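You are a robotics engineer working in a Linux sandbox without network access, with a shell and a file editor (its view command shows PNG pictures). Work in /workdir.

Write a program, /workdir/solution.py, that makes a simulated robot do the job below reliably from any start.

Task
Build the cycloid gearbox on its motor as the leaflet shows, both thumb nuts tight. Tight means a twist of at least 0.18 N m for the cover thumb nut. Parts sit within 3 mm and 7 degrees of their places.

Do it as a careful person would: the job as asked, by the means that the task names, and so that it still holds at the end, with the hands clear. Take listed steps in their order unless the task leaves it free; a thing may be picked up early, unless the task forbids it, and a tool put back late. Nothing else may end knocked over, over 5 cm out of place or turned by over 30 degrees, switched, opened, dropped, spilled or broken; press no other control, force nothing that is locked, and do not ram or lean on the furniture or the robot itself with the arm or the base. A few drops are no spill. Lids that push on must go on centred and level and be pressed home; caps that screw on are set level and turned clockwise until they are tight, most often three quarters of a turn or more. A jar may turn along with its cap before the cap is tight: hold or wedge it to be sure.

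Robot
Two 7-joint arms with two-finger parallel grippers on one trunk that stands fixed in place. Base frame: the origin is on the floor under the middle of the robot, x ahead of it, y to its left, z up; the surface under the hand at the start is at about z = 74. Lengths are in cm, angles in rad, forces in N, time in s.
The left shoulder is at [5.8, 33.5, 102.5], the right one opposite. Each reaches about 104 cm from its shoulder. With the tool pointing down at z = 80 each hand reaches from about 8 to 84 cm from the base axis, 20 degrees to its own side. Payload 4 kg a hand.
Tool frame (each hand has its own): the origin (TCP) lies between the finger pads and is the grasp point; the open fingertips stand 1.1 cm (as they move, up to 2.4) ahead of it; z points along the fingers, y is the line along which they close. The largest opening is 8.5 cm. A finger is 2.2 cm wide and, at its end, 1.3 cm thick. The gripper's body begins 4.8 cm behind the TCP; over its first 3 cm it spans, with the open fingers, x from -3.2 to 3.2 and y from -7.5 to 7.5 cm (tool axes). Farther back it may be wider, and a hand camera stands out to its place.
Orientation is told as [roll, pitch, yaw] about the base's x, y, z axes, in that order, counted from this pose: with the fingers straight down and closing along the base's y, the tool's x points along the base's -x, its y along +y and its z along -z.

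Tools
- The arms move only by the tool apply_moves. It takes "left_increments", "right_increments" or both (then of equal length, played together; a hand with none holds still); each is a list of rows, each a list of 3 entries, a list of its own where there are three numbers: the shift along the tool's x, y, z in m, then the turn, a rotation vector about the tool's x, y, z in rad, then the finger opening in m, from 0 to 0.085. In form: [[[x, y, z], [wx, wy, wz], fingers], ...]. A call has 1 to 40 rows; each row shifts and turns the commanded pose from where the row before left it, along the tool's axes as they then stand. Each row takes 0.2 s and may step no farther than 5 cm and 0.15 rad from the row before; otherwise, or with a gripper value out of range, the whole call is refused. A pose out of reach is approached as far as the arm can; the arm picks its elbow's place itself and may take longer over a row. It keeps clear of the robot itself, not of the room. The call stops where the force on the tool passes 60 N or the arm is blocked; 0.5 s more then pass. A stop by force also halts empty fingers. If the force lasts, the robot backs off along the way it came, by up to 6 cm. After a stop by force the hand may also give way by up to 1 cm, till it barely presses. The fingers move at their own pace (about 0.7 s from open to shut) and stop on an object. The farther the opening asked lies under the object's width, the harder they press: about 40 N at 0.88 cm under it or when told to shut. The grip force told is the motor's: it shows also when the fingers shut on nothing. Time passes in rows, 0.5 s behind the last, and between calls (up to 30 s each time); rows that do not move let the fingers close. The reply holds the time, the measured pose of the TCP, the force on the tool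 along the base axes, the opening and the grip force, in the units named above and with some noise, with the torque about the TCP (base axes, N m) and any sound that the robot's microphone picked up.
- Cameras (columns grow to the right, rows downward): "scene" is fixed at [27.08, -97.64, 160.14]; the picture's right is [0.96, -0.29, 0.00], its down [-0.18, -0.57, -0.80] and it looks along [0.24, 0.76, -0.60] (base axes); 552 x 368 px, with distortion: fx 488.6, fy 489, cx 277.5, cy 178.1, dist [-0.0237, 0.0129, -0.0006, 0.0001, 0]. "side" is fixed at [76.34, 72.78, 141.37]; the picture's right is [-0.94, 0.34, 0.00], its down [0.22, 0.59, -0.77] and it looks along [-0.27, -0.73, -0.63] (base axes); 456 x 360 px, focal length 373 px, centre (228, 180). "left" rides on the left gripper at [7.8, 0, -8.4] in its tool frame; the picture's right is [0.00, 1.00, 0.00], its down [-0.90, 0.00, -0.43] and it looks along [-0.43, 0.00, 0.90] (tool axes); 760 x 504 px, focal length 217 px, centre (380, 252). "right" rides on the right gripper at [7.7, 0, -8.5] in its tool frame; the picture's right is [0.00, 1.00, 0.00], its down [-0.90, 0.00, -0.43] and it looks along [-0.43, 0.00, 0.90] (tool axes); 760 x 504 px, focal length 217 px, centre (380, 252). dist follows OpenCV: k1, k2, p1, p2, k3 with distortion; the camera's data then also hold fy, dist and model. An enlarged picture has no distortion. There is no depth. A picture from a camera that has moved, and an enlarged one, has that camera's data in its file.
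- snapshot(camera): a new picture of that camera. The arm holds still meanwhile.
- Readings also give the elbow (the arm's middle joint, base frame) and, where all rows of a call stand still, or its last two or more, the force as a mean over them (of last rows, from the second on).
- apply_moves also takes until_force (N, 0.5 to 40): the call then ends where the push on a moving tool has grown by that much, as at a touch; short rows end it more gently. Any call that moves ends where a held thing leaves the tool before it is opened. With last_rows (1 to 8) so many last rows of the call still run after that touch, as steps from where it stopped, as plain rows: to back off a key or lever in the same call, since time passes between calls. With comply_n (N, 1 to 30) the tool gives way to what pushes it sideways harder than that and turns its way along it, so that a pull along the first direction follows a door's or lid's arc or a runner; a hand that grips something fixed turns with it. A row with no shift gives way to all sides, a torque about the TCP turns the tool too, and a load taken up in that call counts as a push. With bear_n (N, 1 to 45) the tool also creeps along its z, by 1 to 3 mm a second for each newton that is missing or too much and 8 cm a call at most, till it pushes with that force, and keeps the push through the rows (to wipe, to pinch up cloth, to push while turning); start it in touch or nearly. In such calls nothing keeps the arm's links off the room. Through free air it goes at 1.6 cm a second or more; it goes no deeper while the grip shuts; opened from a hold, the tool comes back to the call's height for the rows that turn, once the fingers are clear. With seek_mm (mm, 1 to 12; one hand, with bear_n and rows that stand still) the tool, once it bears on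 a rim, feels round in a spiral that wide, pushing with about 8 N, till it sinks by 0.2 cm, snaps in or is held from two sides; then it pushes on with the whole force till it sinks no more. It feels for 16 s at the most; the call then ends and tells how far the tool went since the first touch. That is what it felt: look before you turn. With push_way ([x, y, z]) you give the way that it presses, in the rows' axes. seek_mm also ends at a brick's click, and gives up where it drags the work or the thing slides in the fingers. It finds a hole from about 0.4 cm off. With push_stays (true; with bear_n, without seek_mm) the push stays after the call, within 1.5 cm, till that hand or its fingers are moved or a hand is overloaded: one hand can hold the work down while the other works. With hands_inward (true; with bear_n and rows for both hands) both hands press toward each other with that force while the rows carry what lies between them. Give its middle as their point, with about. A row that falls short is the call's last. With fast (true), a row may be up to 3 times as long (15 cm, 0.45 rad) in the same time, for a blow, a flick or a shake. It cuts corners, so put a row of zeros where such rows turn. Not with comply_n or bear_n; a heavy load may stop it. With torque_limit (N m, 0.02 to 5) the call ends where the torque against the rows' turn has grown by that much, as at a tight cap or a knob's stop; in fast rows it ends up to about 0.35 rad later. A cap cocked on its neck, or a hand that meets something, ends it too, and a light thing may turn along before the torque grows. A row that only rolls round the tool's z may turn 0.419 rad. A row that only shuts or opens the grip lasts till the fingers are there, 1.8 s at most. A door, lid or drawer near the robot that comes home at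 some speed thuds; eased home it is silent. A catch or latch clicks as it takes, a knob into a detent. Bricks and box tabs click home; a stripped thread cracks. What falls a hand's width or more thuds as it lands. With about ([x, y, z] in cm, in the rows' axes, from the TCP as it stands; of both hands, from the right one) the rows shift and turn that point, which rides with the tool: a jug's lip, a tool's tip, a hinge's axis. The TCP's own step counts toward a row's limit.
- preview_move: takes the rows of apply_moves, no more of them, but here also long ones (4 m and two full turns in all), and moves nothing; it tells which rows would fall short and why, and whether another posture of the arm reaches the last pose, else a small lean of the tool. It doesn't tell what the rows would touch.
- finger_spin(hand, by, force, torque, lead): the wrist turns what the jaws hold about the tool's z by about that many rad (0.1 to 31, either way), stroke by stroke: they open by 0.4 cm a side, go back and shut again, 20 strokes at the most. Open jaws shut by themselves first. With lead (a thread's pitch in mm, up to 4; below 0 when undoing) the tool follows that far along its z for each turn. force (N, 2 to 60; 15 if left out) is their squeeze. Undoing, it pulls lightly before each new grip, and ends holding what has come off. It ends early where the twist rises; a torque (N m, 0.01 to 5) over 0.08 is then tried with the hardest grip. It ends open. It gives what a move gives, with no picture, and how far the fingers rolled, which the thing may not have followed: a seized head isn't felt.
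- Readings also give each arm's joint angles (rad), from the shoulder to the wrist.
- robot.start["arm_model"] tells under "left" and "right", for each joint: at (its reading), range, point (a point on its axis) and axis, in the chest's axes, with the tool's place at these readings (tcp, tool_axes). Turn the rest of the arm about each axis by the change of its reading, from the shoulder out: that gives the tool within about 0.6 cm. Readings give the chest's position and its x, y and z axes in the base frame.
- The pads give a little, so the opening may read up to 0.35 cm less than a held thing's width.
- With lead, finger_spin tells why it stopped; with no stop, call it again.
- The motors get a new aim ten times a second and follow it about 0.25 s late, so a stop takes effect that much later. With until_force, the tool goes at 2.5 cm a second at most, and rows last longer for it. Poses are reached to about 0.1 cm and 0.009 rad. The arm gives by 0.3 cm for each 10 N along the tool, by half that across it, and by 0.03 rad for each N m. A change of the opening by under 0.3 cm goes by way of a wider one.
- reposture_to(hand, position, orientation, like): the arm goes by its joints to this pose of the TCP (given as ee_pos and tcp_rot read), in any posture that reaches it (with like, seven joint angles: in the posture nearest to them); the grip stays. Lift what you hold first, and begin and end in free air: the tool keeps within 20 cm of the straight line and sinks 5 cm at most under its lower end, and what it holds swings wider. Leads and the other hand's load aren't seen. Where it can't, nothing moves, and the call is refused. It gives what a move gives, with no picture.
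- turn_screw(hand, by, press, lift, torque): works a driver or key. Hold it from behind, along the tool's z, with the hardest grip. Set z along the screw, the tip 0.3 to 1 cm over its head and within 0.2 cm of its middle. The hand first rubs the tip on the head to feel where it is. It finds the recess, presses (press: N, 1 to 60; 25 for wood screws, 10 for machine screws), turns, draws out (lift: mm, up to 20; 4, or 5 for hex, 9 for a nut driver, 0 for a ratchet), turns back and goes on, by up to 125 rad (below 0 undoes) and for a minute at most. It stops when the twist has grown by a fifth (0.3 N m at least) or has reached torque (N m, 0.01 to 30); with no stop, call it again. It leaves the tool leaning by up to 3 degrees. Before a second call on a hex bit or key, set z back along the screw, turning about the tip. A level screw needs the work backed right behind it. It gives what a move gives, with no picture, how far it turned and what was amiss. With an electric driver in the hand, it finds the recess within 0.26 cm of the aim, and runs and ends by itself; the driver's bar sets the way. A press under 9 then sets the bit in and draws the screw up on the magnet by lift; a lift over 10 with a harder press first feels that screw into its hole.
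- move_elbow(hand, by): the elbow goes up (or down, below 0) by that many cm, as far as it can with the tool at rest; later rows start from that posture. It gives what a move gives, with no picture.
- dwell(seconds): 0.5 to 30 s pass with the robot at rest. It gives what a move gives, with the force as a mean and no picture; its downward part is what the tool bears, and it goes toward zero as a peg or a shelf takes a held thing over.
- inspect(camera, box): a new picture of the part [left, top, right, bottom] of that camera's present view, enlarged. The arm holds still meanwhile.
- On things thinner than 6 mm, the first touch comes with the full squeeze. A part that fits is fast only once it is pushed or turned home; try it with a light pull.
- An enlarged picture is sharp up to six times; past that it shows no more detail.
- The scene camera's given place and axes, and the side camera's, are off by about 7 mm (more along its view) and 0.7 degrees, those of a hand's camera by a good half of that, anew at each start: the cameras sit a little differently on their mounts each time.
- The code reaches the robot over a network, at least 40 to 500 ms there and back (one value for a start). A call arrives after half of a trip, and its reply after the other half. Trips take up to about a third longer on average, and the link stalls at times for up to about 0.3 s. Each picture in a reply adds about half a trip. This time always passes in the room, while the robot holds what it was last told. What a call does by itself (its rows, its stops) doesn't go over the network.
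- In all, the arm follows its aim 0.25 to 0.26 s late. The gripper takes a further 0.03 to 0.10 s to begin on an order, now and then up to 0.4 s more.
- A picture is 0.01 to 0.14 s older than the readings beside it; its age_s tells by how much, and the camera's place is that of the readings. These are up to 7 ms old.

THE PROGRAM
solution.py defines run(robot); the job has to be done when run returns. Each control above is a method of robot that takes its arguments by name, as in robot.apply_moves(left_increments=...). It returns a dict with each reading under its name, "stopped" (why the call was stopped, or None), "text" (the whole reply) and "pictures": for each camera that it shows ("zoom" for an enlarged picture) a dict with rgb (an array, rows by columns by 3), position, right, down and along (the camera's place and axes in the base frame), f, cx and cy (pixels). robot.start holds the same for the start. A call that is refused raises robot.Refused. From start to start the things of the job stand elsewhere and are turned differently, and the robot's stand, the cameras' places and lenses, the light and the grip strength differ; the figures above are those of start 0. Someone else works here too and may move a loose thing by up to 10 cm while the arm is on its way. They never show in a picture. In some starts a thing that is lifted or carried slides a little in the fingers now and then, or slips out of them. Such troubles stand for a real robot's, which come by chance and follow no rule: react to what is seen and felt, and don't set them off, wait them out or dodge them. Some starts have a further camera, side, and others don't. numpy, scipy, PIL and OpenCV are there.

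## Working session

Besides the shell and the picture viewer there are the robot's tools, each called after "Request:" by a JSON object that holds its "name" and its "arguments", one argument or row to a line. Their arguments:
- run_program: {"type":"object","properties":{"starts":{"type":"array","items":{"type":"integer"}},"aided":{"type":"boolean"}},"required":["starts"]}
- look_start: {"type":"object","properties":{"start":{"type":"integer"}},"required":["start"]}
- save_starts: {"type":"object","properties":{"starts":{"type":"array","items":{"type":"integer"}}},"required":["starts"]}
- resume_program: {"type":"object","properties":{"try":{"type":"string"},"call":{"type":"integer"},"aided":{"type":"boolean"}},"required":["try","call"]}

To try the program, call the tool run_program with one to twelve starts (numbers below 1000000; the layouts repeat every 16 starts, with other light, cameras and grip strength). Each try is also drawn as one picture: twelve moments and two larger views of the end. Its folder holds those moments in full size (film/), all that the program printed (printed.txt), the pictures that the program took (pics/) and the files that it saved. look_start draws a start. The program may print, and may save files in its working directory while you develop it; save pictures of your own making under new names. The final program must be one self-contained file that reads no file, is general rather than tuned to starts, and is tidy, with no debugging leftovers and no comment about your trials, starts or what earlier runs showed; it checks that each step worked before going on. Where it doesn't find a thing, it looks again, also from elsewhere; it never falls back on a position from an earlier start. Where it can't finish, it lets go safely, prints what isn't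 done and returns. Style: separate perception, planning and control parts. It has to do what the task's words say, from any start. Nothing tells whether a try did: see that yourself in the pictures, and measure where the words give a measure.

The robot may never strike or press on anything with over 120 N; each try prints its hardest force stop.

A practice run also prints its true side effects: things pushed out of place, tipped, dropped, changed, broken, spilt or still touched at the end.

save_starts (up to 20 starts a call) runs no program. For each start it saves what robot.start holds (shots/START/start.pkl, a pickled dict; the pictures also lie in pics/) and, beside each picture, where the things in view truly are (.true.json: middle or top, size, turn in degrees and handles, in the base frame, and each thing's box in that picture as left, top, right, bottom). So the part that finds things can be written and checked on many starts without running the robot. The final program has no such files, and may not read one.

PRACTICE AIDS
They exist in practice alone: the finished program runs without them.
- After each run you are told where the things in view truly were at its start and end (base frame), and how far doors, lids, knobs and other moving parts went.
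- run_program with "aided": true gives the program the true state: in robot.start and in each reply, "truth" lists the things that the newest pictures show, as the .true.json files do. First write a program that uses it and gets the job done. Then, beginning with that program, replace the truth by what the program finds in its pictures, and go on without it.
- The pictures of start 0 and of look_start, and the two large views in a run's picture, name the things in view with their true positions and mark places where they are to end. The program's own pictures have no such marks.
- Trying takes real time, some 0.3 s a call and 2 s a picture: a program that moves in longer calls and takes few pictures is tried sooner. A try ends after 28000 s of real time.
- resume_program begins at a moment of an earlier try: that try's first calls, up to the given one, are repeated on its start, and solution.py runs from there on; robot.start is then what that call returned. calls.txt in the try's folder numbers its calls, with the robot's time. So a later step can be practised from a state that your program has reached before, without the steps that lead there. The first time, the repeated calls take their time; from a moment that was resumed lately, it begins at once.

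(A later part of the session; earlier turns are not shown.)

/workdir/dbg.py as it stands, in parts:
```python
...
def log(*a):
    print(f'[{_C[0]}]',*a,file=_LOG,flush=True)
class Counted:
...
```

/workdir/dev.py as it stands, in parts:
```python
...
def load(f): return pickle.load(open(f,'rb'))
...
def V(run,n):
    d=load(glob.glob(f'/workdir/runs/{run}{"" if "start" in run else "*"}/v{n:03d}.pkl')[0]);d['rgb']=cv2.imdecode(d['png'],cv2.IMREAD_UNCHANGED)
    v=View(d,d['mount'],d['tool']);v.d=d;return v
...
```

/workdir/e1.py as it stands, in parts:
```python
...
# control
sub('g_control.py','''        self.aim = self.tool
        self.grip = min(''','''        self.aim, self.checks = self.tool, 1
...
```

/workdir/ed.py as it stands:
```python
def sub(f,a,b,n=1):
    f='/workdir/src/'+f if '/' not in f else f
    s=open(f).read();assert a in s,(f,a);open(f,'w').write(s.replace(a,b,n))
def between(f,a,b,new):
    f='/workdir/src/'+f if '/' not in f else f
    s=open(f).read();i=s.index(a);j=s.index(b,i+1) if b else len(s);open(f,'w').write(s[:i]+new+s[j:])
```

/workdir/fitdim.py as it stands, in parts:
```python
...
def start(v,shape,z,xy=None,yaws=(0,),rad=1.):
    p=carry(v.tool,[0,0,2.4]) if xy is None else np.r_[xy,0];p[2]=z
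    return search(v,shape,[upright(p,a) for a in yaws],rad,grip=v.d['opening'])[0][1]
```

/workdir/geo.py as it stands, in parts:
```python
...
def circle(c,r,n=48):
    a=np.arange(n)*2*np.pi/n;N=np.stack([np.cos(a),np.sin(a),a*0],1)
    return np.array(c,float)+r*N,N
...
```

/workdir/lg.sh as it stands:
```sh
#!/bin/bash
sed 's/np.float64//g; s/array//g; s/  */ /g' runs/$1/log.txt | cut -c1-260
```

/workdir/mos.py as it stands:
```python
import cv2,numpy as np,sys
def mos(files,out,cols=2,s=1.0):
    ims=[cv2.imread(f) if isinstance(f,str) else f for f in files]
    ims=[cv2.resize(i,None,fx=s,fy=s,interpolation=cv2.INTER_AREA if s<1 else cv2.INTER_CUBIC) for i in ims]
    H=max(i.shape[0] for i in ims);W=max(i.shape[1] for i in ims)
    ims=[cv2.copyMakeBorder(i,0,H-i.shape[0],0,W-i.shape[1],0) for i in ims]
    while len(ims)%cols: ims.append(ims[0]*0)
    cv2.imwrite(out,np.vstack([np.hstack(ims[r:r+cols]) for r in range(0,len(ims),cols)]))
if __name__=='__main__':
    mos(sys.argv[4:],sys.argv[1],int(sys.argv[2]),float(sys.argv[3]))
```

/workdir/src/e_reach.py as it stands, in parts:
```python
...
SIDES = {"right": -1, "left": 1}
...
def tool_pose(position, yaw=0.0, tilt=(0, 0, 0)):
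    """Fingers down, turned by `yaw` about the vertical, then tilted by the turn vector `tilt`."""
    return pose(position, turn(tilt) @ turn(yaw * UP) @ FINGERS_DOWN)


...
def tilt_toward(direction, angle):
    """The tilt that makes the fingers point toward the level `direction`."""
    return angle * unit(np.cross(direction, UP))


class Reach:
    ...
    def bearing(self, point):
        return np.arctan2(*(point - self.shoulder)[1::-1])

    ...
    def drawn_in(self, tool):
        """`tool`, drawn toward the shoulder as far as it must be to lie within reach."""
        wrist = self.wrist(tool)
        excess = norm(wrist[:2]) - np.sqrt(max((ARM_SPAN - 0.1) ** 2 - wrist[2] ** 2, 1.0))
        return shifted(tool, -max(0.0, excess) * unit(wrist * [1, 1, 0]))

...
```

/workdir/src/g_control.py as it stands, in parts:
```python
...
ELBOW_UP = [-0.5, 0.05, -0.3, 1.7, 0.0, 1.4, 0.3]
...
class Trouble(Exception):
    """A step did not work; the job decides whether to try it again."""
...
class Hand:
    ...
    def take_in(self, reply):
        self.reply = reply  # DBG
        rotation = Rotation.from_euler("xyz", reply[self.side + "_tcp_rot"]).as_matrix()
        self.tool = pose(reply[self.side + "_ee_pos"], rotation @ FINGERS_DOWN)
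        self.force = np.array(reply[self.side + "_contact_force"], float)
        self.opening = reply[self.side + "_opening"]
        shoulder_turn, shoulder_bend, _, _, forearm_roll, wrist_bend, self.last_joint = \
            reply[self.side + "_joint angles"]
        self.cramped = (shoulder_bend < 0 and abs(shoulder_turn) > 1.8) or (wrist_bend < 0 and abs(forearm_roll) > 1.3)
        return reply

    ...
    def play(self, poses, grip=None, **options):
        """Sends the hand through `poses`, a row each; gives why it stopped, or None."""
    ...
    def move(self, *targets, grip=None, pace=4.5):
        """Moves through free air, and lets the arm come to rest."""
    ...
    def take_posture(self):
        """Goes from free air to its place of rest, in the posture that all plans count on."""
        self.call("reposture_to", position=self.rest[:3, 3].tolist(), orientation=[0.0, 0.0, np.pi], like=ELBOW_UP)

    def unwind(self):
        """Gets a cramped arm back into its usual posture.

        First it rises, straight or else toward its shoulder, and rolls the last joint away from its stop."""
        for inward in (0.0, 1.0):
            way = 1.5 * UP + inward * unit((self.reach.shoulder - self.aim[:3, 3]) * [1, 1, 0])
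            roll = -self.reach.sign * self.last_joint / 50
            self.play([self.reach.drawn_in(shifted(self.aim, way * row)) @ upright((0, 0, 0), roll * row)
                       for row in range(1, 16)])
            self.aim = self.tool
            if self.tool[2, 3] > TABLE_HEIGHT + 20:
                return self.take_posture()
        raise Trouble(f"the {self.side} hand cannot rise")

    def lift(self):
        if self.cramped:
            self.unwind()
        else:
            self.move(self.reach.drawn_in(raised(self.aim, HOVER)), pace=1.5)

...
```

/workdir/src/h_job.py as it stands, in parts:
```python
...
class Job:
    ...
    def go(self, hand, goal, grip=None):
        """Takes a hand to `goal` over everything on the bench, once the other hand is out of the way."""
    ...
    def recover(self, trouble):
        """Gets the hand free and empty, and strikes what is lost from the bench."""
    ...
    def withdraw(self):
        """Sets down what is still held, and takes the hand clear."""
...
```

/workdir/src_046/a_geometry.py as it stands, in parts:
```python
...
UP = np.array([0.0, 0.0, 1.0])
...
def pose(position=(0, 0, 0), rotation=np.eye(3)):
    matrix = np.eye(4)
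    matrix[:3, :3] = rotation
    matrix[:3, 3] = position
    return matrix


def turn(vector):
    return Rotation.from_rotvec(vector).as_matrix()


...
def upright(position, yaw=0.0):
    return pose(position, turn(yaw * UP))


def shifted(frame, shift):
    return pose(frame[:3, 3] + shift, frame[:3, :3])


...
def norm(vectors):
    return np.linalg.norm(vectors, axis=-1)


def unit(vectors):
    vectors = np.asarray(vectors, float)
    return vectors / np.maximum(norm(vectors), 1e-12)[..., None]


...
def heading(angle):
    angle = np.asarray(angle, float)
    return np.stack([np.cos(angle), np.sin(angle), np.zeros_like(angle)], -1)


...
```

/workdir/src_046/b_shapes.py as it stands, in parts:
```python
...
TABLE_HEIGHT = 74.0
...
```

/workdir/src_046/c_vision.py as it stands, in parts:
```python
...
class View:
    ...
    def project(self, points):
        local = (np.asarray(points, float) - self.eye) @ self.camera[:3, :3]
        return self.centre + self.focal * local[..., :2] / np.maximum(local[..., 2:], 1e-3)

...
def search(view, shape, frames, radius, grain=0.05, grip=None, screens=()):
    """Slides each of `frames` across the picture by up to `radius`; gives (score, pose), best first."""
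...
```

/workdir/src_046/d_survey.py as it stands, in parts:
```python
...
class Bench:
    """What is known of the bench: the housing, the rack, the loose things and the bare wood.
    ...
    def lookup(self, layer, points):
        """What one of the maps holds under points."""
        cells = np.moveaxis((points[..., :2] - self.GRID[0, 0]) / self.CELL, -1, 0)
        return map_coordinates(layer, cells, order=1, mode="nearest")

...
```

Request:
{"name": "run_program", "arguments": {
  "starts": [1,3,6,8,10,12],
  "aided": true
}}

```text
start 1: the program ran to its end; ended at 1088 s after 501 calls; force stops 0; side effects: gb nut0 on the floor; picture: runs/050_start1/film.png
truly, at the start (base frame, cm): yellow cam middle [51.0, -11.7, 74.6], turned 139.0 degrees; orange lobed disc middle [71.5, 15.8, 74.5], turned 155.0 degrees; green cam middle [77.4, -2.2, 74.6], turned -152.0 degrees; blue lobed disc middle [60.5, 15.9, 74.5], turned 8.0 degrees; ring roller middle [53.1, -30.5, 76.9], turned -89.0 degrees; ring roller middle [53.2, -34.7, 76.9], turned -89.0 degrees; ring roller middle [53.3, -38.9, 76.9], turned -89.0 degrees; ring roller middle [53.4, -43.1, 76.9], turned -89.0 degrees; ring roller middle [58.1, -30.4, 76.9], turned -89.0 degrees; ring roller middle [58.2, -34.6, 76.9], turned -89.0 degrees; ring roller middle [58.3, -38.8, 76.9], turned -89.0 degrees; ring roller middle [58.4, -43.0, 76.9], turned -89.0 degrees; output flange middle [73.2, 32.6, 76.9], turned 92.0 degrees; ball bearing middle [59.9, 4.3, 74.5], turned -154.0 degrees; gearbox cover middle [73.3, -35.3, 74.9], turned -128.0 degrees; cover thumb nut middle [83.4, 0.2, 74.7], turned -132.0 degrees
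truly, at the end (base frame, cm): yellow cam middle [51.0, -11.7, 74.6], turned 139.0 degrees; orange lobed disc middle [60.2, 6.0, 74.5], turned 165.0 degrees; green cam middle [52.6, -22.4, 74.6], turned -106.0 degrees; blue lobed disc middle [60.5, 15.9, 74.5], turned 8.0 degrees; ring roller middle [53.1, -30.5, 76.9], turned -89.0 degrees; ring roller middle [53.2, -34.7, 76.9], turned -89.0 degrees; ring roller middle [53.3, -38.9, 76.9], turned -89.0 degrees; ring roller middle [53.4, -43.1, 76.9], turned -89.0 degrees; ring roller middle [64.6, -25.5, 76.3], turned -95.0 degrees; ring roller middle [58.2, -34.6, 76.9], turned -89.0 degrees; ring roller middle [58.3, -38.8, 76.9], turned -89.0 degrees; ring roller middle [58.4, -43.0, 76.9], turned -89.0 degrees; output flange middle [73.2, 32.6, 76.9], turned 92.0 degrees; ball bearing middle [52.4, 1.5, 74.5], turned -10.0 degrees; gearbox cover middle [73.3, -35.3, 74.9], turned -128.0 degrees; cover thumb nut middle [32.6, -8.7, 1.4], turned -180.0 degrees
Trying again: the roller was dropped.
Trying again: the roller may have rolled.
Trying again: the thumb nut was dropped.
Trying again: the roller was dropped.
Trying again: the green cam was dropped.
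Trying again: the green cam may have rolled.
Trying again: the bearing was dropped.
Trying again: the orange disc was dropped.

start 3: the program ran to its end; ended at 1778 s after 842 calls; force stops 0; side effects: none; picture: runs/050_start3/film.png
truly, at the start (base frame, cm): yellow cam middle [54.3, 41.8, 74.6], turned -121.0 degrees; orange lobed disc middle [90.8, 28.5, 74.5], turned 2.0 degrees; green cam middle [56.8, -7.1, 74.6], turned -89.0 degrees; blue lobed disc middle [51.6, 13.7, 74.5], turned 44.0 degrees; ring roller middle [56.0, -15.5, 76.9], turned -87.0 degrees; ring roller middle [56.2, -19.7, 76.9], turned -87.0 degrees; ring roller middle [56.4, -23.9, 76.9], turned -87.0 degrees; ring roller middle [56.6, -28.1, 76.9], turned -87.0 degrees; ring roller middle [61.0, -15.3, 76.9], turned -87.0 degrees; ring roller middle [61.2, -19.5, 76.9], turned -87.0 degrees; ring roller middle [61.4, -23.7, 76.9], turned -87.0 degrees; ring roller middle [61.6, -27.9, 76.9], turned -87.0 degrees; output flange middle [70.3, 16.5, 76.9], turned -5.0 degrees; ball bearing middle [75.8, -0.2, 74.5], turned 51.0 degrees; gearbox cover middle [77.6, -15.5, 74.9], turned 77.0 degrees; cover thumb nut middle [72.3, 28.3, 74.7], turned -19.0 degrees
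truly, at the end (base frame, cm): yellow cam middle [54.3, 41.8, 74.6], turned -121.0 degrees; orange lobed disc middle [70.6, -28.4, 74.5], turned -77.0 degrees; green cam middle [51.0, 4.6, 74.6], turned 14.0 degrees; blue lobed disc middle [51.4, 13.7, 74.5], turned 44.0 degrees; ring roller middle [56.1, -15.5, 76.9], turned -87.0 degrees; ring roller middle [56.2, -19.7, 76.9], turned -87.0 degrees; ring roller middle [56.4, -23.9, 76.9], turned -87.0 degrees; ring roller middle [56.6, -28.1, 76.9], turned -87.0 degrees; ring roller middle [47.2, -38.5, 74.5], turned 55.0 degrees; ring roller middle [61.2, -19.5, 76.9], turned -87.0 degrees; ring roller middle [61.4, -23.7, 76.9], turned -87.0 degrees; ring roller middle [61.6, -27.9, 76.9], turned -87.0 degrees; output flange middle [70.3, 16.5, 76.9], turned -5.0 degrees; ball bearing middle [59.3, 19.4, 74.5], turned 95.0 degrees; gearbox cover middle [77.6, -15.5, 74.9], turned 77.0 degrees; cover thumb nut middle [72.3, 28.3, 74.7], turned -19.0 degrees
Trying again: the roller was dropped.
Trying again: the bearing was dropped.
Trying again: the green cam was dropped.
Trying again: the green cam is not where it was.
Trying again: the green cam did not come between the fingers.
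Trying again: the roller was dropped.
Trying again: the roller did not come between the fingers.
Trying again: the roller did not come between the fingers.
Trying again: the roller did not come between the fingers.
Trying again: the thumb nut was dropped.
Trying again: the thumb nut did not come between the fingers.
Trying again: the thumb nut did not come between the fingers.
Trying again: the thumb nut did not come between the fingers.
Trying again: the orange disc was dropped.

start 6: the program ran to its end; ended at 991 s after 466 calls; force stops 0; side effects: none; picture: runs/050_start6/film.png
truly, at the start (base frame, cm): yellow cam middle [49.3, -6.2, 74.6], turned -84.0 degrees; orange lobed disc middle [67.4, 24.2, 74.5], turned 110.0 degrees; green cam middle [75.1, -9.8, 74.6], turned 122.0 degrees; blue lobed disc middle [56.2, 28.8, 74.5], turned -137.0 degrees; ring roller middle [50.6, -22.4, 76.9], turned -55.0 degrees; ring roller middle [53.0, -25.9, 76.9], turned -55.0 degrees; ring roller middle [55.5, -29.3, 76.9], turned -55.0 degrees; ring roller middle [57.9, -32.7, 76.9], turned -55.0 degrees; ring roller middle [54.7, -19.6, 76.9], turned -55.0 degrees; ring roller middle [57.1, -23.0, 76.9], turned -55.0 degrees; ring roller middle [59.6, -26.4, 76.9], turned -55.0 degrees; ring roller middle [62.0, -29.8, 76.9], turned -55.0 degrees; output flange middle [55.3, 10.6, 76.9], turned -40.0 degrees; ball bearing middle [73.8, 13.3, 74.5], turned 140.0 degrees; gearbox cover middle [74.4, -28.6, 74.9], turned -122.0 degrees; cover thumb nut middle [81.3, -16.0, 74.7], turned -91.0 degrees
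truly, at the end (base frame, cm): yellow cam middle [47.7, -6.0, 74.6], turned -84.0 degrees; orange lobed disc middle [54.0, 11.9, 74.5], turned -110.0 degrees; green cam middle [64.6, -37.6, 74.6], turned -61.0 degrees; blue lobed disc middle [56.2, 28.8, 74.5], turned -137.0 degrees; ring roller middle [50.6, -22.4, 76.9], turned -55.0 degrees; ring roller middle [53.0, -25.9, 76.9], turned -55.0 degrees; ring roller middle [55.5, -29.3, 76.9], turned -55.0 degrees; ring roller middle [57.9, -32.7, 76.9], turned -55.0 degrees; ring roller middle [72.0, -22.5, 76.3], turned -142.0 degrees; ring roller middle [68.9, -27.1, 76.3], turned -163.0 degrees; ring roller middle [59.5, -26.4, 76.9], turned -54.0 degrees; ring roller middle [62.0, -29.8, 76.9], turned -55.0 degrees; output flange middle [52.6, 3.1, 76.9], turned 131.0 degrees; ball bearing middle [60.2, 6.0, 74.5], turned -139.0 degrees; gearbox cover middle [74.6, -37.5, 74.9], turned -122.0 degrees; cover thumb nut middle [81.3, -16.0, 74.7], turned -92.0 degrees
Trying again: the roller was dropped.
Trying again: the green cam was dropped.
Trying again: the green cam may have rolled.
Trying again: the flange was dropped.
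Trying again: the roller was dropped.
Trying again: the bearing has slipped out of the fingers.
Trying again: the bearing was dropped.
Trying again: the orange disc was dropped.

start 8: the program ran to its end; ended at 817 s after 399 calls; force stops 0; side effects: none; picture: runs/050_start8/film.png
truly, at the start (base frame, cm): yellow cam middle [71.4, -18.4, 74.6], turned -104.0 degrees; orange lobed disc middle [69.3, -9.3, 74.5], turned -42.0 degrees; green cam middle [46.5, -5.8, 74.6], turned 23.0 degrees; blue lobed disc middle [54.6, -4.4, 74.5], turned 56.0 degrees; ring roller middle [48.8, -26.5, 76.9], turned -105.0 degrees; ring roller middle [47.7, -30.5, 76.9], turned -105.0 degrees; ring roller middle [46.6, -34.6, 76.9], turned -105.0 degrees; ring roller middle [45.6, -38.7, 76.9], turned -105.0 degrees; ring roller middle [53.6, -27.8, 76.9], turned -105.0 degrees; ring roller middle [52.6, -31.8, 76.9], turned -105.0 degrees; ring roller middle [51.5, -35.9, 76.9], turned -105.0 degrees; ring roller middle [50.4, -39.9, 76.9], turned -105.0 degrees; output flange middle [62.0, 19.7, 76.9], turned 160.0 degrees; ball bearing middle [69.5, 1.4, 74.5], turned -1.0 degrees; gearbox cover middle [69.6, -39.9, 74.9], turned -132.0 degrees; cover thumb nut middle [46.8, 7.0, 74.7], turned 127.0 degrees
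truly, at the end (base frame, cm): yellow cam middle [57.1, -45.2, 74.6], turned -31.0 degrees; orange lobed disc middle [60.0, 4.5, 74.5], turned 56.0 degrees; green cam middle [70.6, -25.6, 74.6], turned -91.0 degrees; blue lobed disc middle [54.6, -4.4, 74.5], turned 56.0 degrees; ring roller middle [46.3, -19.6, 76.3], turned -105.0 degrees; ring roller middle [47.7, -30.5, 76.9], turned -105.0 degrees; ring roller middle [46.6, -34.6, 76.9], turned -105.0 degrees; ring roller middle [45.6, -38.7, 76.9], turned -105.0 degrees; ring roller middle [50.1, -34.9, 76.3], turned 103.0 degrees; ring roller middle [52.5, -31.8, 76.9], turned -105.0 degrees; ring roller middle [51.5, -35.9, 76.9], turned -105.0 degrees; ring roller middle [50.4, -39.9, 76.9], turned -105.0 degrees; output flange middle [62.0, 19.7, 76.9], turned 160.0 degrees; ball bearing middle [69.5, 1.4, 74.5], turned -1.0 degrees; gearbox cover middle [69.6, -39.9, 74.9], turned -132.0 degrees; cover thumb nut middle [70.5, -17.9, 74.7], turned 34.0 degrees
Trying again: the roller was dropped.
Trying again: the roller did not come between the fingers.
Trying again: the yellow cam was dropped.
Trying again: the yellow cam may have rolled.
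Trying again: the thumb nut was dropped.
Trying again: the roller was dropped.
Trying again: the green cam was dropped.
Trying again: the green cam may have rolled.
Trying again: the orange disc was dropped.

start 10: the program ran to its end; ended at 1282 s after 570 calls; force stops 0; side effects: none; picture: runs/050_start10/film.png
truly, at the start (base frame, cm): yellow cam middle [61.4, 4.4, 74.6], turned 55.0 degrees; orange lobed disc middle [53.3, 25.5, 74.5], turned -165.0 degrees; green cam middle [75.0, -2.7, 74.6], turned -154.0 degrees; blue lobed disc middle [52.2, 7.7, 74.5], turned -9.0 degrees; ring roller middle [54.2, -26.5, 76.9], turned -103.0 degrees; ring roller middle [53.2, -30.6, 76.9], turned -103.0 degrees; ring roller middle [52.3, -34.7, 76.9], turned -103.0 degrees; ring roller middle [51.4, -38.8, 76.9], turned -103.0 degrees; ring roller middle [59.0, -27.6, 76.9], turned -103.0 degrees; ring roller middle [58.1, -31.7, 76.9], turned -103.0 degrees; ring roller middle [57.2, -35.8, 76.9], turned -103.0 degrees; ring roller middle [56.3, -39.9, 76.9], turned -103.0 degrees; output flange middle [48.4, -6.4, 76.9], turned 14.0 degrees; ball bearing middle [69.8, 14.6, 74.5], turned 39.0 degrees; gearbox cover middle [71.4, -24.8, 74.9], turned 92.0 degrees; cover thumb nut middle [62.0, 36.3, 74.7], turned 4.0 degrees
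truly, at the end (base frame, cm): 
Trying again: the roller was dropped.
Trying again: the roller may have rolled.
Trying again: the roller has slipped out of the fingers.
Trying again: the thumb nut was dropped.
Trying again: the thumb nut is not where it was.
Trying again: the thumb nut may have rolled.
Trying again: the yellow cam was dropped.
Trying again: the yellow cam may have rolled.
Trying again: the green cam was dropped.
Trying again: the orange disc was dropped.
Trying again: the bearing was dropped.

start 12: the program ran to its end; ended at 902 s after 382 calls; force stops 0; side effects: gb cam0 is still touched; picture: runs/050_start12/film.png
truly, at the start (base frame, cm): yellow cam middle [64.4, -4.5, 74.6], turned -44.0 degrees; orange lobed disc middle [52.9, -18.1, 74.5], turned -127.0 degrees; green cam middle [56.6, -0.1, 74.6], turned -33.0 degrees; blue lobed disc middle [64.9, 19.2, 74.5], turned -121.0 degrees; ring roller middle [56.9, -29.4, 76.9], turned -96.0 degrees; ring roller middle [56.5, -33.5, 76.9], turned -96.0 degrees; ring roller middle [56.0, -37.7, 76.9], turned -96.0 degrees; ring roller middle [55.6, -41.9, 76.9], turned -96.0 degrees; ring roller middle [61.9, -29.9, 76.9], turned -96.0 degrees; ring roller middle [61.4, -34.0, 76.9], turned -96.0 degrees; ring roller middle [61.0, -38.2, 76.9], turned -96.0 degrees; ring roller middle [60.6, -42.4, 76.9], turned -96.0 degrees; output flange middle [73.6, 16.5, 76.9], turned -108.0 degrees; ball bearing middle [68.8, 2.6, 74.5], turned 88.0 degrees; gearbox cover middle [74.6, -35.1, 74.9], turned -157.0 degrees; cover thumb nut middle [63.1, 30.5, 74.7], turned 92.0 degrees
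truly, at the end (base frame, cm): yellow cam middle [53.4, -48.6, 119.9], turned 37.0 degrees; orange lobed disc middle [52.9, -18.1, 74.5], turned -127.0 degrees; green cam middle [56.6, -0.1, 74.6], turned -33.0 degrees; blue lobed disc middle [64.9, 19.2, 74.5], turned -121.0 degrees; ring roller middle [52.6, -10.6, 76.3], turned -95.0 degrees; ring roller middle [56.5, -33.5, 76.9], turned -96.0 degrees; ring roller middle [56.0, -37.7, 76.9], turned -96.0 degrees; ring roller middle [55.6, -41.9, 76.9], turned -96.0 degrees; ring roller middle [64.3, -30.9, 76.3], turned 120.0 degrees; ring roller middle [61.4, -34.0, 76.9], turned -96.0 degrees; ring roller middle [61.0, -38.2, 76.9], turned -96.0 degrees; ring roller middle [60.6, -42.4, 76.9], turned -96.0 degrees; output flange middle [76.9, -21.3, 76.9], turned -95.0 degrees; ball bearing middle [69.2, -45.0, 74.5], turned 17.0 degrees; gearbox cover middle [74.6, -35.1, 74.9], turned -157.0 degrees; cover thumb nut middle [63.1, 30.5, 74.7], turned 92.0 degrees
Trying again: the roller was dropped.
Trying again: the bearing was dropped.
Trying again: the roller was dropped.
Trying again: the flange was dropped.
Trying again: the yellow cam was dropped.
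Trying again: the yellow cam may have rolled.
reposture_to was refused: it found no way there; nothing moved
apply_moves was refused: row 13 steps farther than a row can; nothing moved
apply_moves was refused: row 13 steps farther than a row can; nothing moved
Trying again: apply_moves was refused: row 13 steps farther than a row can; nothing moved.
Trying again: apply_moves was refused: row 13 steps farther than a row can; nothing moved.
Trying again: apply_moves was refused: row 13 steps farther than a row can; nothing moved.
apply_moves was refused: row 13 steps farther than a row can; nothing moved
apply_moves was refused: row 13 steps farther than a row can; nothing moved
apply_moves was refused: row 13 steps farther than a row can; nothing moved
apply_moves was refused: row 13 steps farther than a row can; nothing moved
apply_moves was refused: row 13 steps farther than a row can; nothing moved
apply_moves was refused: row 13 steps farther than a row can; nothing moved
```

```bash
cd /workdir; F(){ grep -v "moved\|tap\|calib\|flat\|examine\|missing\|wide" runs/050_start$1/log.txt | cut -c1-170 | sed 's/array//g;s/np.float64//g'; }; for s in 1 3 6 8 10 12; do echo "# $s"; F $s | grep "==\|drag\|refused" | grep -v DROP | cut -c1-120; done; echo; F 12 | tail -22; grep -n "^\[3[5-9][0-9]\]\|right_joint\|out of reach" runs/050_start12/replies.txt | tail -24 | cut -c1-200
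```

```text
# 1
[60] == FLIP [-0.276, 0.525, -0.552, 1.379, 0.272, 1.311, -0.281] False
[114] == RECOVERED 0 roller
[284] == FAILED 1 thumb nut the thumb nut is nowhere to be seen
[323] == RECOVERED 2 roller
[405] == RECOVERED 3 green cam
[439] == RECOVERED 4 bearing
[496] == RECOVERED 5 orange disc
# 3
[58] == FLIP [-0.133, 0.489, -0.305, 1.388, 0.148, 1.29, -0.183] False
[93] == RECOVERED 0 roller
[139] == RECOVERED 1 bearing
[197] == RECOVERED 2 green cam
[717] == FAILED 3 roller the roller could not be fitted: the roller did not come between the fingers
[786] == FAILED 4 thumb nut the thumb nut could not be fitted: the thumb nut did not come between the fingers
[837] == RECOVERED 5 orange disc
# 6
[59] == FLIP [-0.276, 0.529, -0.562, 1.386, 0.288, 1.307, -0.309] False
[81] == RECOVERED 0 roller
[158] == RECOVERED 1 green cam
[208] == RECOVERED 2 flange
[347] == RECOVERED 3 roller
[411] == RECOVERED 4 bearing
[461] == RECOVERED 5 orange disc
# 8
[66] == FLIP [-0.138, 0.49, -0.312, 1.395, 0.154, 1.281, -0.182] False
[129] == RECOVERED 0 roller
[207] == RECOVERED 1 yellow cam
[253] == RECOVERED 2 thumb nut
[291] == RECOVERED 3 roller
[357] == RECOVERED 4 green cam
[394] == RECOVERED 5 orange disc
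# 10
[61] == FLIP [-0.187, 0.501, -0.394, 1.389, 0.194, 1.288, -0.216] False
[244] == RECOVERED 0 roller
[343] == RECOVERED 1 thumb nut
[430] == RECOVERED 2 yellow cam
[487] == RECOVERED 3 green cam
[523] == RECOVERED 4 orange disc
[565] == RECOVERED 5 bearing
# 12
[58] == FLIP [-0.286, 0.534, -0.569, 1.388, 0.288, 1.304, -0.295] False
[90] == RECOVERED 0 roller
[145] == RECOVERED 1 bearing
[179] == RECOVERED 2 roller
[309] == FAILED 3 flange the flange is nowhere to be seen
[366] == RECOVERED 4 yellow cam

[310] plan right None [64.277 -4.489 76.653] 1.98 [ 0. -0.  0.] None
[312] plan right None [64.254 -4.375 76.653] 2.01 [-0. -0.  0.] None
[315] grip 2.17 24.9 [0.  0.8 0.1] [-0.004  0.125  0.117]
[317]       truth apply_moves [('yellow', [70.5, -21.5, 81.4], 69.0, 6)]
[318] == DROP 4 yellow cam board [ 70.444 -21.571  76.749] [-0.035, 1.018, -0.452, 1.122, 0.449, 0.988, 0.415]
[320] TROUBLE the yellow cam was dropped [ 69.93 -21.72  79.66] 3.91
[330] locate [92, 93, 94] yellow cam at [ 72.2 -23.9  76.2] 0.85 (([ 72.16, -23.97,  74.59]), 180) true [([72.2, -24.1, 74.6], 180)]
[330] plan right (2.66, False) [ 71.459 -23.564  76.795] -0.52 [-0.2   -0.346  0.   ] (([ 65.848, -53.067]), (1.78))
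[336] grip 2.64 24.8 [0.2 0.3 0. ] [0.001 0.034 0.055]
[339] down [-0.009  0.005  0.151] [ 0.2 -0.9  1.2]
[341] TROUBLE the yellow cam may have rolled [ 65.54 -54.36  80.56] 3.88
[351] locate [96, 97, 98] yellow cam at [ 66.4 -52.5  76.2] 0.68 (([ 66.27, -52.53,  75.13]), 102) true [([66.3, -52.6, 75.2], 103)]
[351] plan right (2.2, False) [ 66.604 -50.793  76.737] -1.76 [-0.491  0.093  0.   ] (([ 65.823, -52.5  ]), (0.3))
[355] grip 2.18 25.0 [ 0.4  0.4 -0.2] [ 0.026 -0.017 -0.017]
[358] down [0.121 0.108 0.212] [0.7 0.2 0.7]
[360] plan right None [ 65.944 -52.392  76.653] -2.27 [ 0. -0.  0.] None
[362] plan right None [ 65.785 -52.37   76.653] -2.22 [-0.  0.  0.] None
[365] grip 2.13 25.2 [ 0.2  0.5 -0.2] [-0.005  0.04   0.047]
[366] == RECOVERED 4 yellow cam
[367]       truth apply_moves [('yellow', [65.8, -52.4, 101.0], 19.0, 0)]
[369]       truth apply_moves [('yellow', [53.4, -48.7, 119.9], 37.0, 1)]
[372] plan right None [ 74.711 -10.05   76.668] -2.62 [ 0.05  -0.087  0.   ] (([64.5, -1.5]), (0.0))
5828:right_joint angles: [-0.229, 1.089, -0.433, 1.044, 0.915, 1.323, 1.018]
5833:[357] apply_moves {'right_increments': 22}
5851:right_joint angles: [-0.307, 0.965, 0.316, 2.072, 0.658, -1.009, -0.335]
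5856:[358] apply_moves {'right_increments': 12, 'until_force': 2}
5872:right_joint angles: [-0.318, 1.009, 0.305, 2.058, 0.646, -1.035, -0.319]
5878:[359] apply_moves {'right_increments': 1}
5896:right_joint angles: [-0.319, 1.009, 0.305, 2.058, 0.649, -1.037, -0.319]
5901:[360] apply_moves {'right_increments': 6}
5919:right_joint angles: [-0.325, 0.899, 0.302, 2.08, 0.705, -0.962, -0.363]
5924:[361] apply_moves {'right_increments': 16}
5942:right_joint angles: [-0.016, 1.059, 0.716, 1.07, 2.489, -1.222, -1.593]
5947:[363] apply_moves {'right_increments': 4}
5965:right_joint angles: [-0.021, 1.051, 0.705, 1.084, 2.492, -1.215, -1.545]
5970:[364] apply_moves {'right_increments': 9, 'until_force': 6}
5986:right_joint angles: [-0.017, 1.107, 0.696, 1.107, 2.466, -1.147, -1.524]
5991:[365] apply_moves {'right_increments': 1}
6009:right_joint angles: [-0.017, 1.107, 0.696, 1.107, 2.466, -1.147, -1.524]
6014:[366] apply_moves {'right_increments': 6}
6032:right_joint angles: [-0.01, 1.054, 0.723, 1.086, 2.485, -1.218, -1.536]
6037:[367] apply_moves {'right_increments': 15}
6053:right_joint angles: [-0.12, 0.885, 0.703, 0.616, 2.611, -1.749, -1.255]
6058:[369] apply_moves {'right_increments': 15}
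6074:right_joint angles: [-0.276, 0.55, 0.136, 0.538, 3.06, -2.056, -1.091]
6076:right hand out of reach, approached as far as the arm can: row 13 (row 13: joint 5, 6 at its end (1 is at the shoulder); short by 1.0 cm and 0.017 rad)
```

```bash
cd /workdir && F(){ grep -v "moved\|tap\|calib\|flat\|examine\|missing" runs/050_start$1/log.txt | cut -c1-175 | sed 's/array//g;s/np.float64//g'; }; F 3 | awk '/DROP 3/{p=1} p' | head -12; echo ...; F 3 | awk '/DROP 3/{p=1} /DROP 4/{p=0} p' | grep "wide" | head -12 | cut -c1-150; echo; F 3 | awk '/DROP 4/{p=1} /DROP 5/{p=0} p' | head -12; echo; F 12 | awk '/DROP 3/{p=1} /DROP 4/{p=0} p' | head -8; grep -c reposture_to runs/050*/replies.txt
```

```text
[209] == DROP 3 roller rack [ 53.711 -28.729  76.859] [0.002, 1.056, -0.124, 0.963, 0.042, 1.602, 0.616]
[211] TROUBLE the roller was dropped [ 56.53 -28.8   82.43] 2.78
[215] wide 53 roller [([ 49.4, -23.3,  76.2])] true [([47.2, -38.5, 74.5], 90, 55.0)]
[221] locate [54, 55, 56] roller at [ 49.4 -23.3  76.2] 0.26 (([ 45.8 , -23.4 ,  78.41]), 39) true [([56.4, -23.9, 76.9], 0)]
[227] locate [57, 58, 59] roller at [ 55.8 -28.8  76.2] 0.40 (([ 57.52, -29.08,  77.29]), 36) true [([56.6, -28.1, 76.9], 0)]
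[233] locate [60, 61, 62] roller at [ 58.6 -27.9  76.5] 0.42 (([ 57.86, -29.04,  77.21]), 44) true [([56.6, -28.1, 76.9], 0)]
[239] locate [63, 64, 65] roller at [ 58.4 -21.9  76.5] 0.28 (([ 57.21, -18.91,  77.36]), 37) true [([56.2, -19.7, 76.9], 0)]
[241] wide 66 roller [] true [([47.2, -38.5, 74.5], 90, 55.0)]
[243] wide 67 roller [] true [([47.2, -38.5, 74.5], 90, 55.0)]
[245] wide 68 roller [([90.7, -7.8, 76.2])] true [([47.2, -38.5, 74.5], 90, 55.0)]
[251] locate [69, 70, 71] roller at [90.7 -7.8 76.2] 0.35 (([ 90.29, -10.32,  78.04]), 90) true [([61.2, -19.5, 76.9], 0)]
[253] wide 72 roller [] true [([47.2, -38.5, 74.5], 90, 55.0)]
...
[215] wide 53 roller [([ 49.4, -23.3,  76.2])] true [([47.2, -38.5, 74.5], 90, 55.0)]
[241] wide 66 roller [] true [([47.2, -38.5, 74.5], 90, 55.0)]
[243] wide 67 roller [] true [([47.2, -38.5, 74.5], 90, 55.0)]
[245] wide 68 roller [([90.7, -7.8, 76.2])] true [([47.2, -38.5, 74.5], 90, 55.0)]
[253] wide 72 roller [] true [([47.2, -38.5, 74.5], 90, 55.0)]
[256] wide 73 roller [([63.1, 62.4, 76.3])] true [([47.2, -38.5, 74.5], 90, 55.0)]
[264] wide 77 roller [([94. , 62.4, 76.3])] true [([47.2, -38.5, 74.5], 90, 55.0)]
[340] wide 111 roller [] true [([47.2, -38.5, 74.5], 90, 55.0)]
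[396] wide 139 roller [] true [([47.2, -38.5, 74.5], 90, 55.0)]
[398] wide 140 roller [] true [([47.2, -38.5, 74.5], 90, 55.0)]
[400] wide 141 roller [([63.5, 62.4, 76.3])] true [([47.2, -38.5, 74.5], 90, 55.0)]
[408] wide 145 roller [([70.6, 62.4, 76.3]), ([84.7, 62.4, 76.3]), ([95.7, 62.4, 76.3])] true [([47.2, -38.5, 74.5], 90, 55.0)]

[727] == DROP 4 thumb nut board [57.617 10.562 80.229] [0.098, 0.96, -0.124, 1.175, -0.353, 1.232, -0.199]
[729] TROUBLE the thumb nut was dropped [58.22 11.63 82.63] 4.42
[733] wide 283 thumb nut [([56.7, 16.4, 76.3])] true [([72.3, 28.3, 74.7], 0, -19.0)]
[739] locate [284, 285, 286] thumb nut at [56.7 16.4 76.3] 0.74 (([58.47, 19.44, 75.51]), 0) true [([72.3, 28.3, 74.7], 0)]
[739] plan left None [58.469 19.436 77.402] 1.62 [-0.  0.  0.] (([52.5, 24. ]), (0.0))
[743] grip 1.44 0.1 [ 0.3 -1.1  0.6] [0.001 0.024 0.038]
[743] TROUBLE the thumb nut did not come between the fingers [58.47 19.46 77.44] 1.44
[747] wide 287 thumb nut [([56.8, 16.7, 76.3])] true [([72.3, 28.3, 74.7], 0, -19.0)]
[753] locate [288, 289, 290] thumb nut at [56.8 16.7 76.3] 0.71 (([58.43, 19.47, 75.51]), 0) true [([72.3, 28.3, 74.7], 0)]
[753] plan left None [58.426 19.474 77.402] -2.09 [ 0. -0.  0.] (([52.5, 24. ]), (0.0))
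[757] grip 1.41 0.1 [-0.2 -0.5 -0.6] [-0.026 -0.054  0.038]
[757] TROUBLE the thumb nut did not come between the fingers [58.4  19.42 77.44] 1.41

[208] == DROP 3 flange board [ 69.092 -11.412  80.18 ] [0.401, 0.988, -0.14, 0.899, 0.365, 1.246, -1.009]
[210] TROUBLE the flange was dropped [ 68.37 -10.16  86.17] 3.35
[214] wide 44 flange [([ 77.1, -21.5,  76.2])] true [([76.9, -21.3, 76.9], 180, -95.0)]
[220] locate [45, 46, 47] flange at [ 77.1 -21.5  76.2] 0.45 (([ 76.86, -21.24,  77.07]), 40) true [([76.9, -21.3, 76.9], 180)]
[226] locate [48, 49, 50] flange at [ 68.9 -10.9  76.2] 0.00 None true [([76.9, -21.3, 76.9], 180)]
[233] locate [51, 52, 53] flange at [ 68.8 -15.9  76.4] 0.00 None true [([76.9, -21.3, 76.9], 180)]
[239] locate [54, 55, 56] flange at [ 63.3 -11.4  82.6] 0.00 None true [([76.9, -21.3, 76.9], 180)]
[245] locate [57, 58, 59] flange at [ 63.3 -15.9  82.6] 0.00 None true [([76.9, -21.3, 76.9], 180)]
runs/050_start1/replies.txt:2
runs/050_start10/replies.txt:2
runs/050_start12/replies.txt:2
runs/050_start3/replies.txt:2
runs/050_start6/replies.txt:2
runs/050_start8/replies.txt:2
```

```bash
cd /workdir && cat > t59.py <<'EOF'
exec(open('dev.py').read())
ims=[]
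for n in (53,66,284,285):
    v=V('050_start3',n);im=v.rgb[:,:,::-1].copy()
    if n<100: cv2.circle(im,tuple(int(x) for x in v.project(np.array([47.2,-38.5,74.5]))),25,(0,0,255),1)
    ims.append(cv2.resize(im,None,fx=.8,fy=.8,interpolation=cv2.INTER_AREA))
cv2.imwrite('m.png',np.vstack([np.hstack(ims[:2]),np.hstack(ims[2:])]))
S=load('runs/050_start3/wide066.pkl');b=Bench();b.margin=S['margin'].astype(np.float32)
print(b.lookup(b.margin,np.array([[47.2,-38.5,0],[48,-38,0],[46,-38,0]])))
EOF
python3 t59.py
```

```text
[2.2 3.  1. ]
```

View /workdir/m.png

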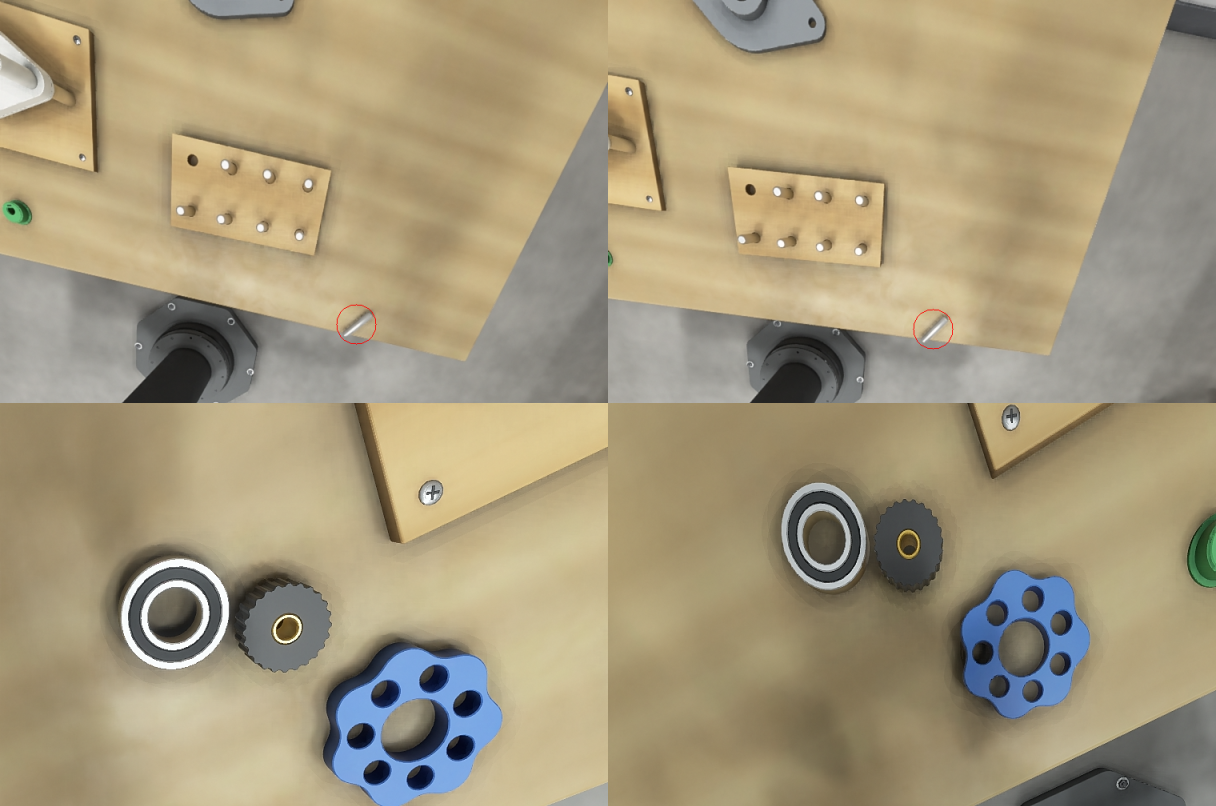

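```bash
cd /workdir && cat > t60.py <<'EOF'
exec(open('dev.py').read())
import re
st=load('shots/122/start.pkl');M=st['arm_model']
def fk(side,q):
    m=M[side];T=np.eye(4)
    for a,p,ax,v in zip(m['at'],m['point'],m['axis'],q):
        R=turn(unit(ax)*(v-a));T=T@pose(np.array(p)-R@p,R)
    T=T@pose(m['tcp'],np.array(m['tool_axes']).T);T[2,3]+=102.47;return T
def dev(side,q0,q1):
    P=np.array([fk(side,q0+(np.array(q1)-q0)*t)[:3,3] for t in np.linspace(0,1,41)]);a,b=P[0],P[-1]
    t=np.clip((P-a)@(b-a)/max((b-a)@(b-a),1e-6),0,1);return norm(P-a-t[:,None]*(b-a)).max().round(1),(min(a[2],b[2])-P[:,2].min()).round(1)
if len(sys.argv)>1:
  print(np.round(M['right']['axis'],2),np.round(M['right']['point'],1),M['right']['at'])
  print(fk('right',[-0.12, 0.885, 0.703, 0.616, 2.611, -1.749, -1.255])[:3,3])
  for q in ([-0.12, 0.885, 0.703, 0.616, 2.611, -1.749, -1.255],[-0.276, 0.55, 0.136, 0.538, 3.06, -2.056, -1.091]): print('refused',dev('right',np.array(q),ELBOW_UP))
  for f in glob.glob('runs/043*/replies.txt')+glob.glob('runs/049*/replies.txt'):
    last={}
    for blk in re.split(r'\n(?=\[\d+\] )',open(f).read()):
        J={s:np.array(eval(re.search(s+r'_joint angles: (\[.*?\])',blk).group(1))) for s in SIDES}
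        if 'reposture_to' in blk[:30] and last:
            s='right' if "'right'" in blk[:60] else 'left';print(f[5:16],s,last[s],J[s],dev(s,last[s],J[s]),re.search(r'clock: (\S+)',blk).group(1),clock)
        last=J;clock=re.search(r'clock: (\S+)',blk).group(1)
EOF
python3 t60.py 1 | cut -c1-190
```

```text
[[ 0.    0.    1.  ]
 [ 0.44  0.9   0.  ]
 [-0.27  0.13 -0.95]
 [-0.58  0.77  0.27]
 [-0.8  -0.6  -0.  ]
 [-0.6   0.8   0.  ]
 [-0.   -0.    1.  ]] [[  6.  -33.  -12.8]
 [  5.8 -33.5   0. ]
 [ 11.2 -36.9  20. ]
 [ 16.6 -39.2  40.2]
 [ 33.  -26.3  40.4]
 [ 41.5 -19.9  40.4]
 [ 41.5 -19.9  23.7]] [-0.45623, 0.30997, -1.11701, 1.43065, 0.27751, 1.56957, 2.50001]
[ 65.756 -52.34  103.049]
refused (np.float64(39.8), np.float64(0.0))
refused (np.float64(39.2), np.float64(0.0))
043_start37 right [ 0.538  0.901  1.407  0.571  2.103 -2.042 -2.403] [0.026 0.002 0.323 1.749 0.002 1.393 0.297] (np.float64(51.4), np.float64(0.0)) 465.9 451.7
043_start37 right [-0.066  0.73   0.771  0.55   2.615 -1.963 -1.97 ] [-0.337  0.01  -0.044  1.742  0.003  1.389  0.29 ] (np.float64(38.9), np.float64(0.0)) 592.4 579.8
049_start8/ left [ 0.36   0.401 -0.337  1.26   0.129  1.503  2.461] [-0.401  0.01  -0.105  1.738 -0.003  1.391  0.3  ] (np.float64(4.7), np.float64(0.0)) 14.0 7.0
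049_start12 left [-0.454  0.635 -1.23   1.456  0.597  1.466  2.367] [-0.675  0.021 -0.387  1.73   0.009  1.395  0.288] (np.float64(2.2), np.float64(0.0)) 14.3 7.3
049_start5/ left [-0.18   0.522 -0.831  1.326  0.379  1.454  2.517] [-0.515  0.017 -0.227  1.731  0.007  1.396  0.288] (np.float64(2.7), np.float64(0.0)) 14.4 7.1
049_start12 left [-0.295  0.478 -0.859  1.429  0.363  1.398  2.573] [-0.527  0.017 -0.234  1.735  0.002  1.393  0.293] (np.float64(2.2), np.float64(0.0)) 14.9 7.4
049_start3/ left [ 2.295 -0.86   1.3    1.642  0.833  1.726  2.183] [-0.25   0.007  0.047  1.744  0.     1.391  0.298] (np.float64(10.4), np.float64(0.0)) 15.1 7.1
049_start14 left [ 0.147  0.291 -0.417  1.468  0.119  1.408  2.574] [-0.361  0.007 -0.066  1.742  0.     1.389  0.295] (np.float64(3.0), np.float64(0.0)) 14.6 7.2
```

```bash
cd /workdir && python3 - <<'EOF'
from ed import *
between('g_control.py','    def unwind(self):','    def lift(self):','''    def rise(self):
        """Goes high over the bench, straight or else toward the shoulder, and rolls the last joint off its stop."""
        for inward in (0.0, 1.0):
            way = 1.5 * UP + inward * unit((self.reach.shoulder - self.aim[:3, 3]) * [1, 1, 0])
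            roll = -self.reach.sign * self.last_joint / 50
            self.play([self.reach.drawn_in(shifted(self.aim, way * row)) @ upright((0, 0, 0), roll * row)
                       for row in np.arange(1, (TABLE_HEIGHT + 29 - self.aim[2, 3]) / 1.5)])
            self.aim = self.tool
            if self.tool[2, 3] > TABLE_HEIGHT + 20:
                return
        raise Trouble(f"the {self.side} hand cannot rise")

    def straighten_wrist(self):
        """Draws the wrist in, and swings the tool about it till it points nearly along the forearm."""
        outward = self.reach.wrist(self.tool) * [1, 1, 0]
        self.play([shifted(self.aim, -way * unit(outward)) for way in np.arange(0, norm(outward) - 45, 2.0)])
        self.aim = self.tool
        wrist, along = self.reach.shoulder + self.reach.wrist(self.tool), self.tool[:3, 2]
        forearm = unit(wrist - self.elbow)
        self.play([pose(wrist, turn(angle * unit(np.cross(along, forearm)))) @ shifted(self.aim, -wrist)
                   for angle in np.arange(0, np.arccos(np.clip(along @ forearm, -1, 1)) - 0.2, 0.1)])
        self.aim = self.tool

    def unwind(self):
        """Gets a cramped arm back into its usual posture."""
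        self.rise()
        try:
            self.take_posture()
        except Trouble:
            self.straighten_wrist()
            self.take_posture()

''')
sub('g_control.py','''        self.opening = reply[self.side + "_opening"]
''','''        self.opening, self.elbow = reply[self.side + "_opening"], reply[self.side + "_elbow"]
''')
EOF
cat > probe_flip2.py <<'EOF'
def _flip(robot):
    job=Job(robot)
    for h in job.hands: h.take_posture()
    rng=np.random.default_rng(int(abs(robot.start['left_ee_pos'][0]*100)))
    real=Hand.take_posture;F=[0]
    def fake(self):
        if F[0]: F[0]=0;raise Trouble('fake')
        log('  reposture from',self.reply[self.side+'_joint angles'],self.tool[:3,3].round(0))
        try: real(self)
        except Trouble as t: log('  REFUSED');raise
    Hand.take_posture=fake
    for n in range(10):
        hand=job.hands[n//5];s=hand.reach.sign
        J=lambda t:log(t,hand.reply[hand.side+'_joint angles'],hand.tool[:3,3].round(1),hand.cramped)
        p=np.array([rng.uniform(55,70),s*rng.uniform(0,52),rng.uniform(90,94)]);be=hand.reach.bearing(p);d=rng.choice([-1,1])
        try:
            y=be+3*s+d*rng.uniform(-.5,.5)
            job.go(hand,tool_pose(p+[0,0,4],y,tilt_toward(heading(be),1.5)))
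            hand.move(tool_pose(p+[0,0,4],y,tilt_toward(heading(be+d*.8),1.3)),tool_pose(p,y,tilt_toward(heading(be+d*1.1),.6)),tool_pose(p,y))
        except Trouble as t: log(' ',t)
        J(f'== {n}')
        try:
            F[0]=n%2;job.recover(Trouble('x'));F[0]=0;J('  recovered')
        except Trouble as t: J(f'  FAILED {t}')
    job.withdraw()
def run(robot):
    try: _flip(Counted(robot))
    except Exception:
        import traceback;print(traceback.format_exc());raise
EOF
./mk.sh probe_flip2.py
```

```text
(no output)
```

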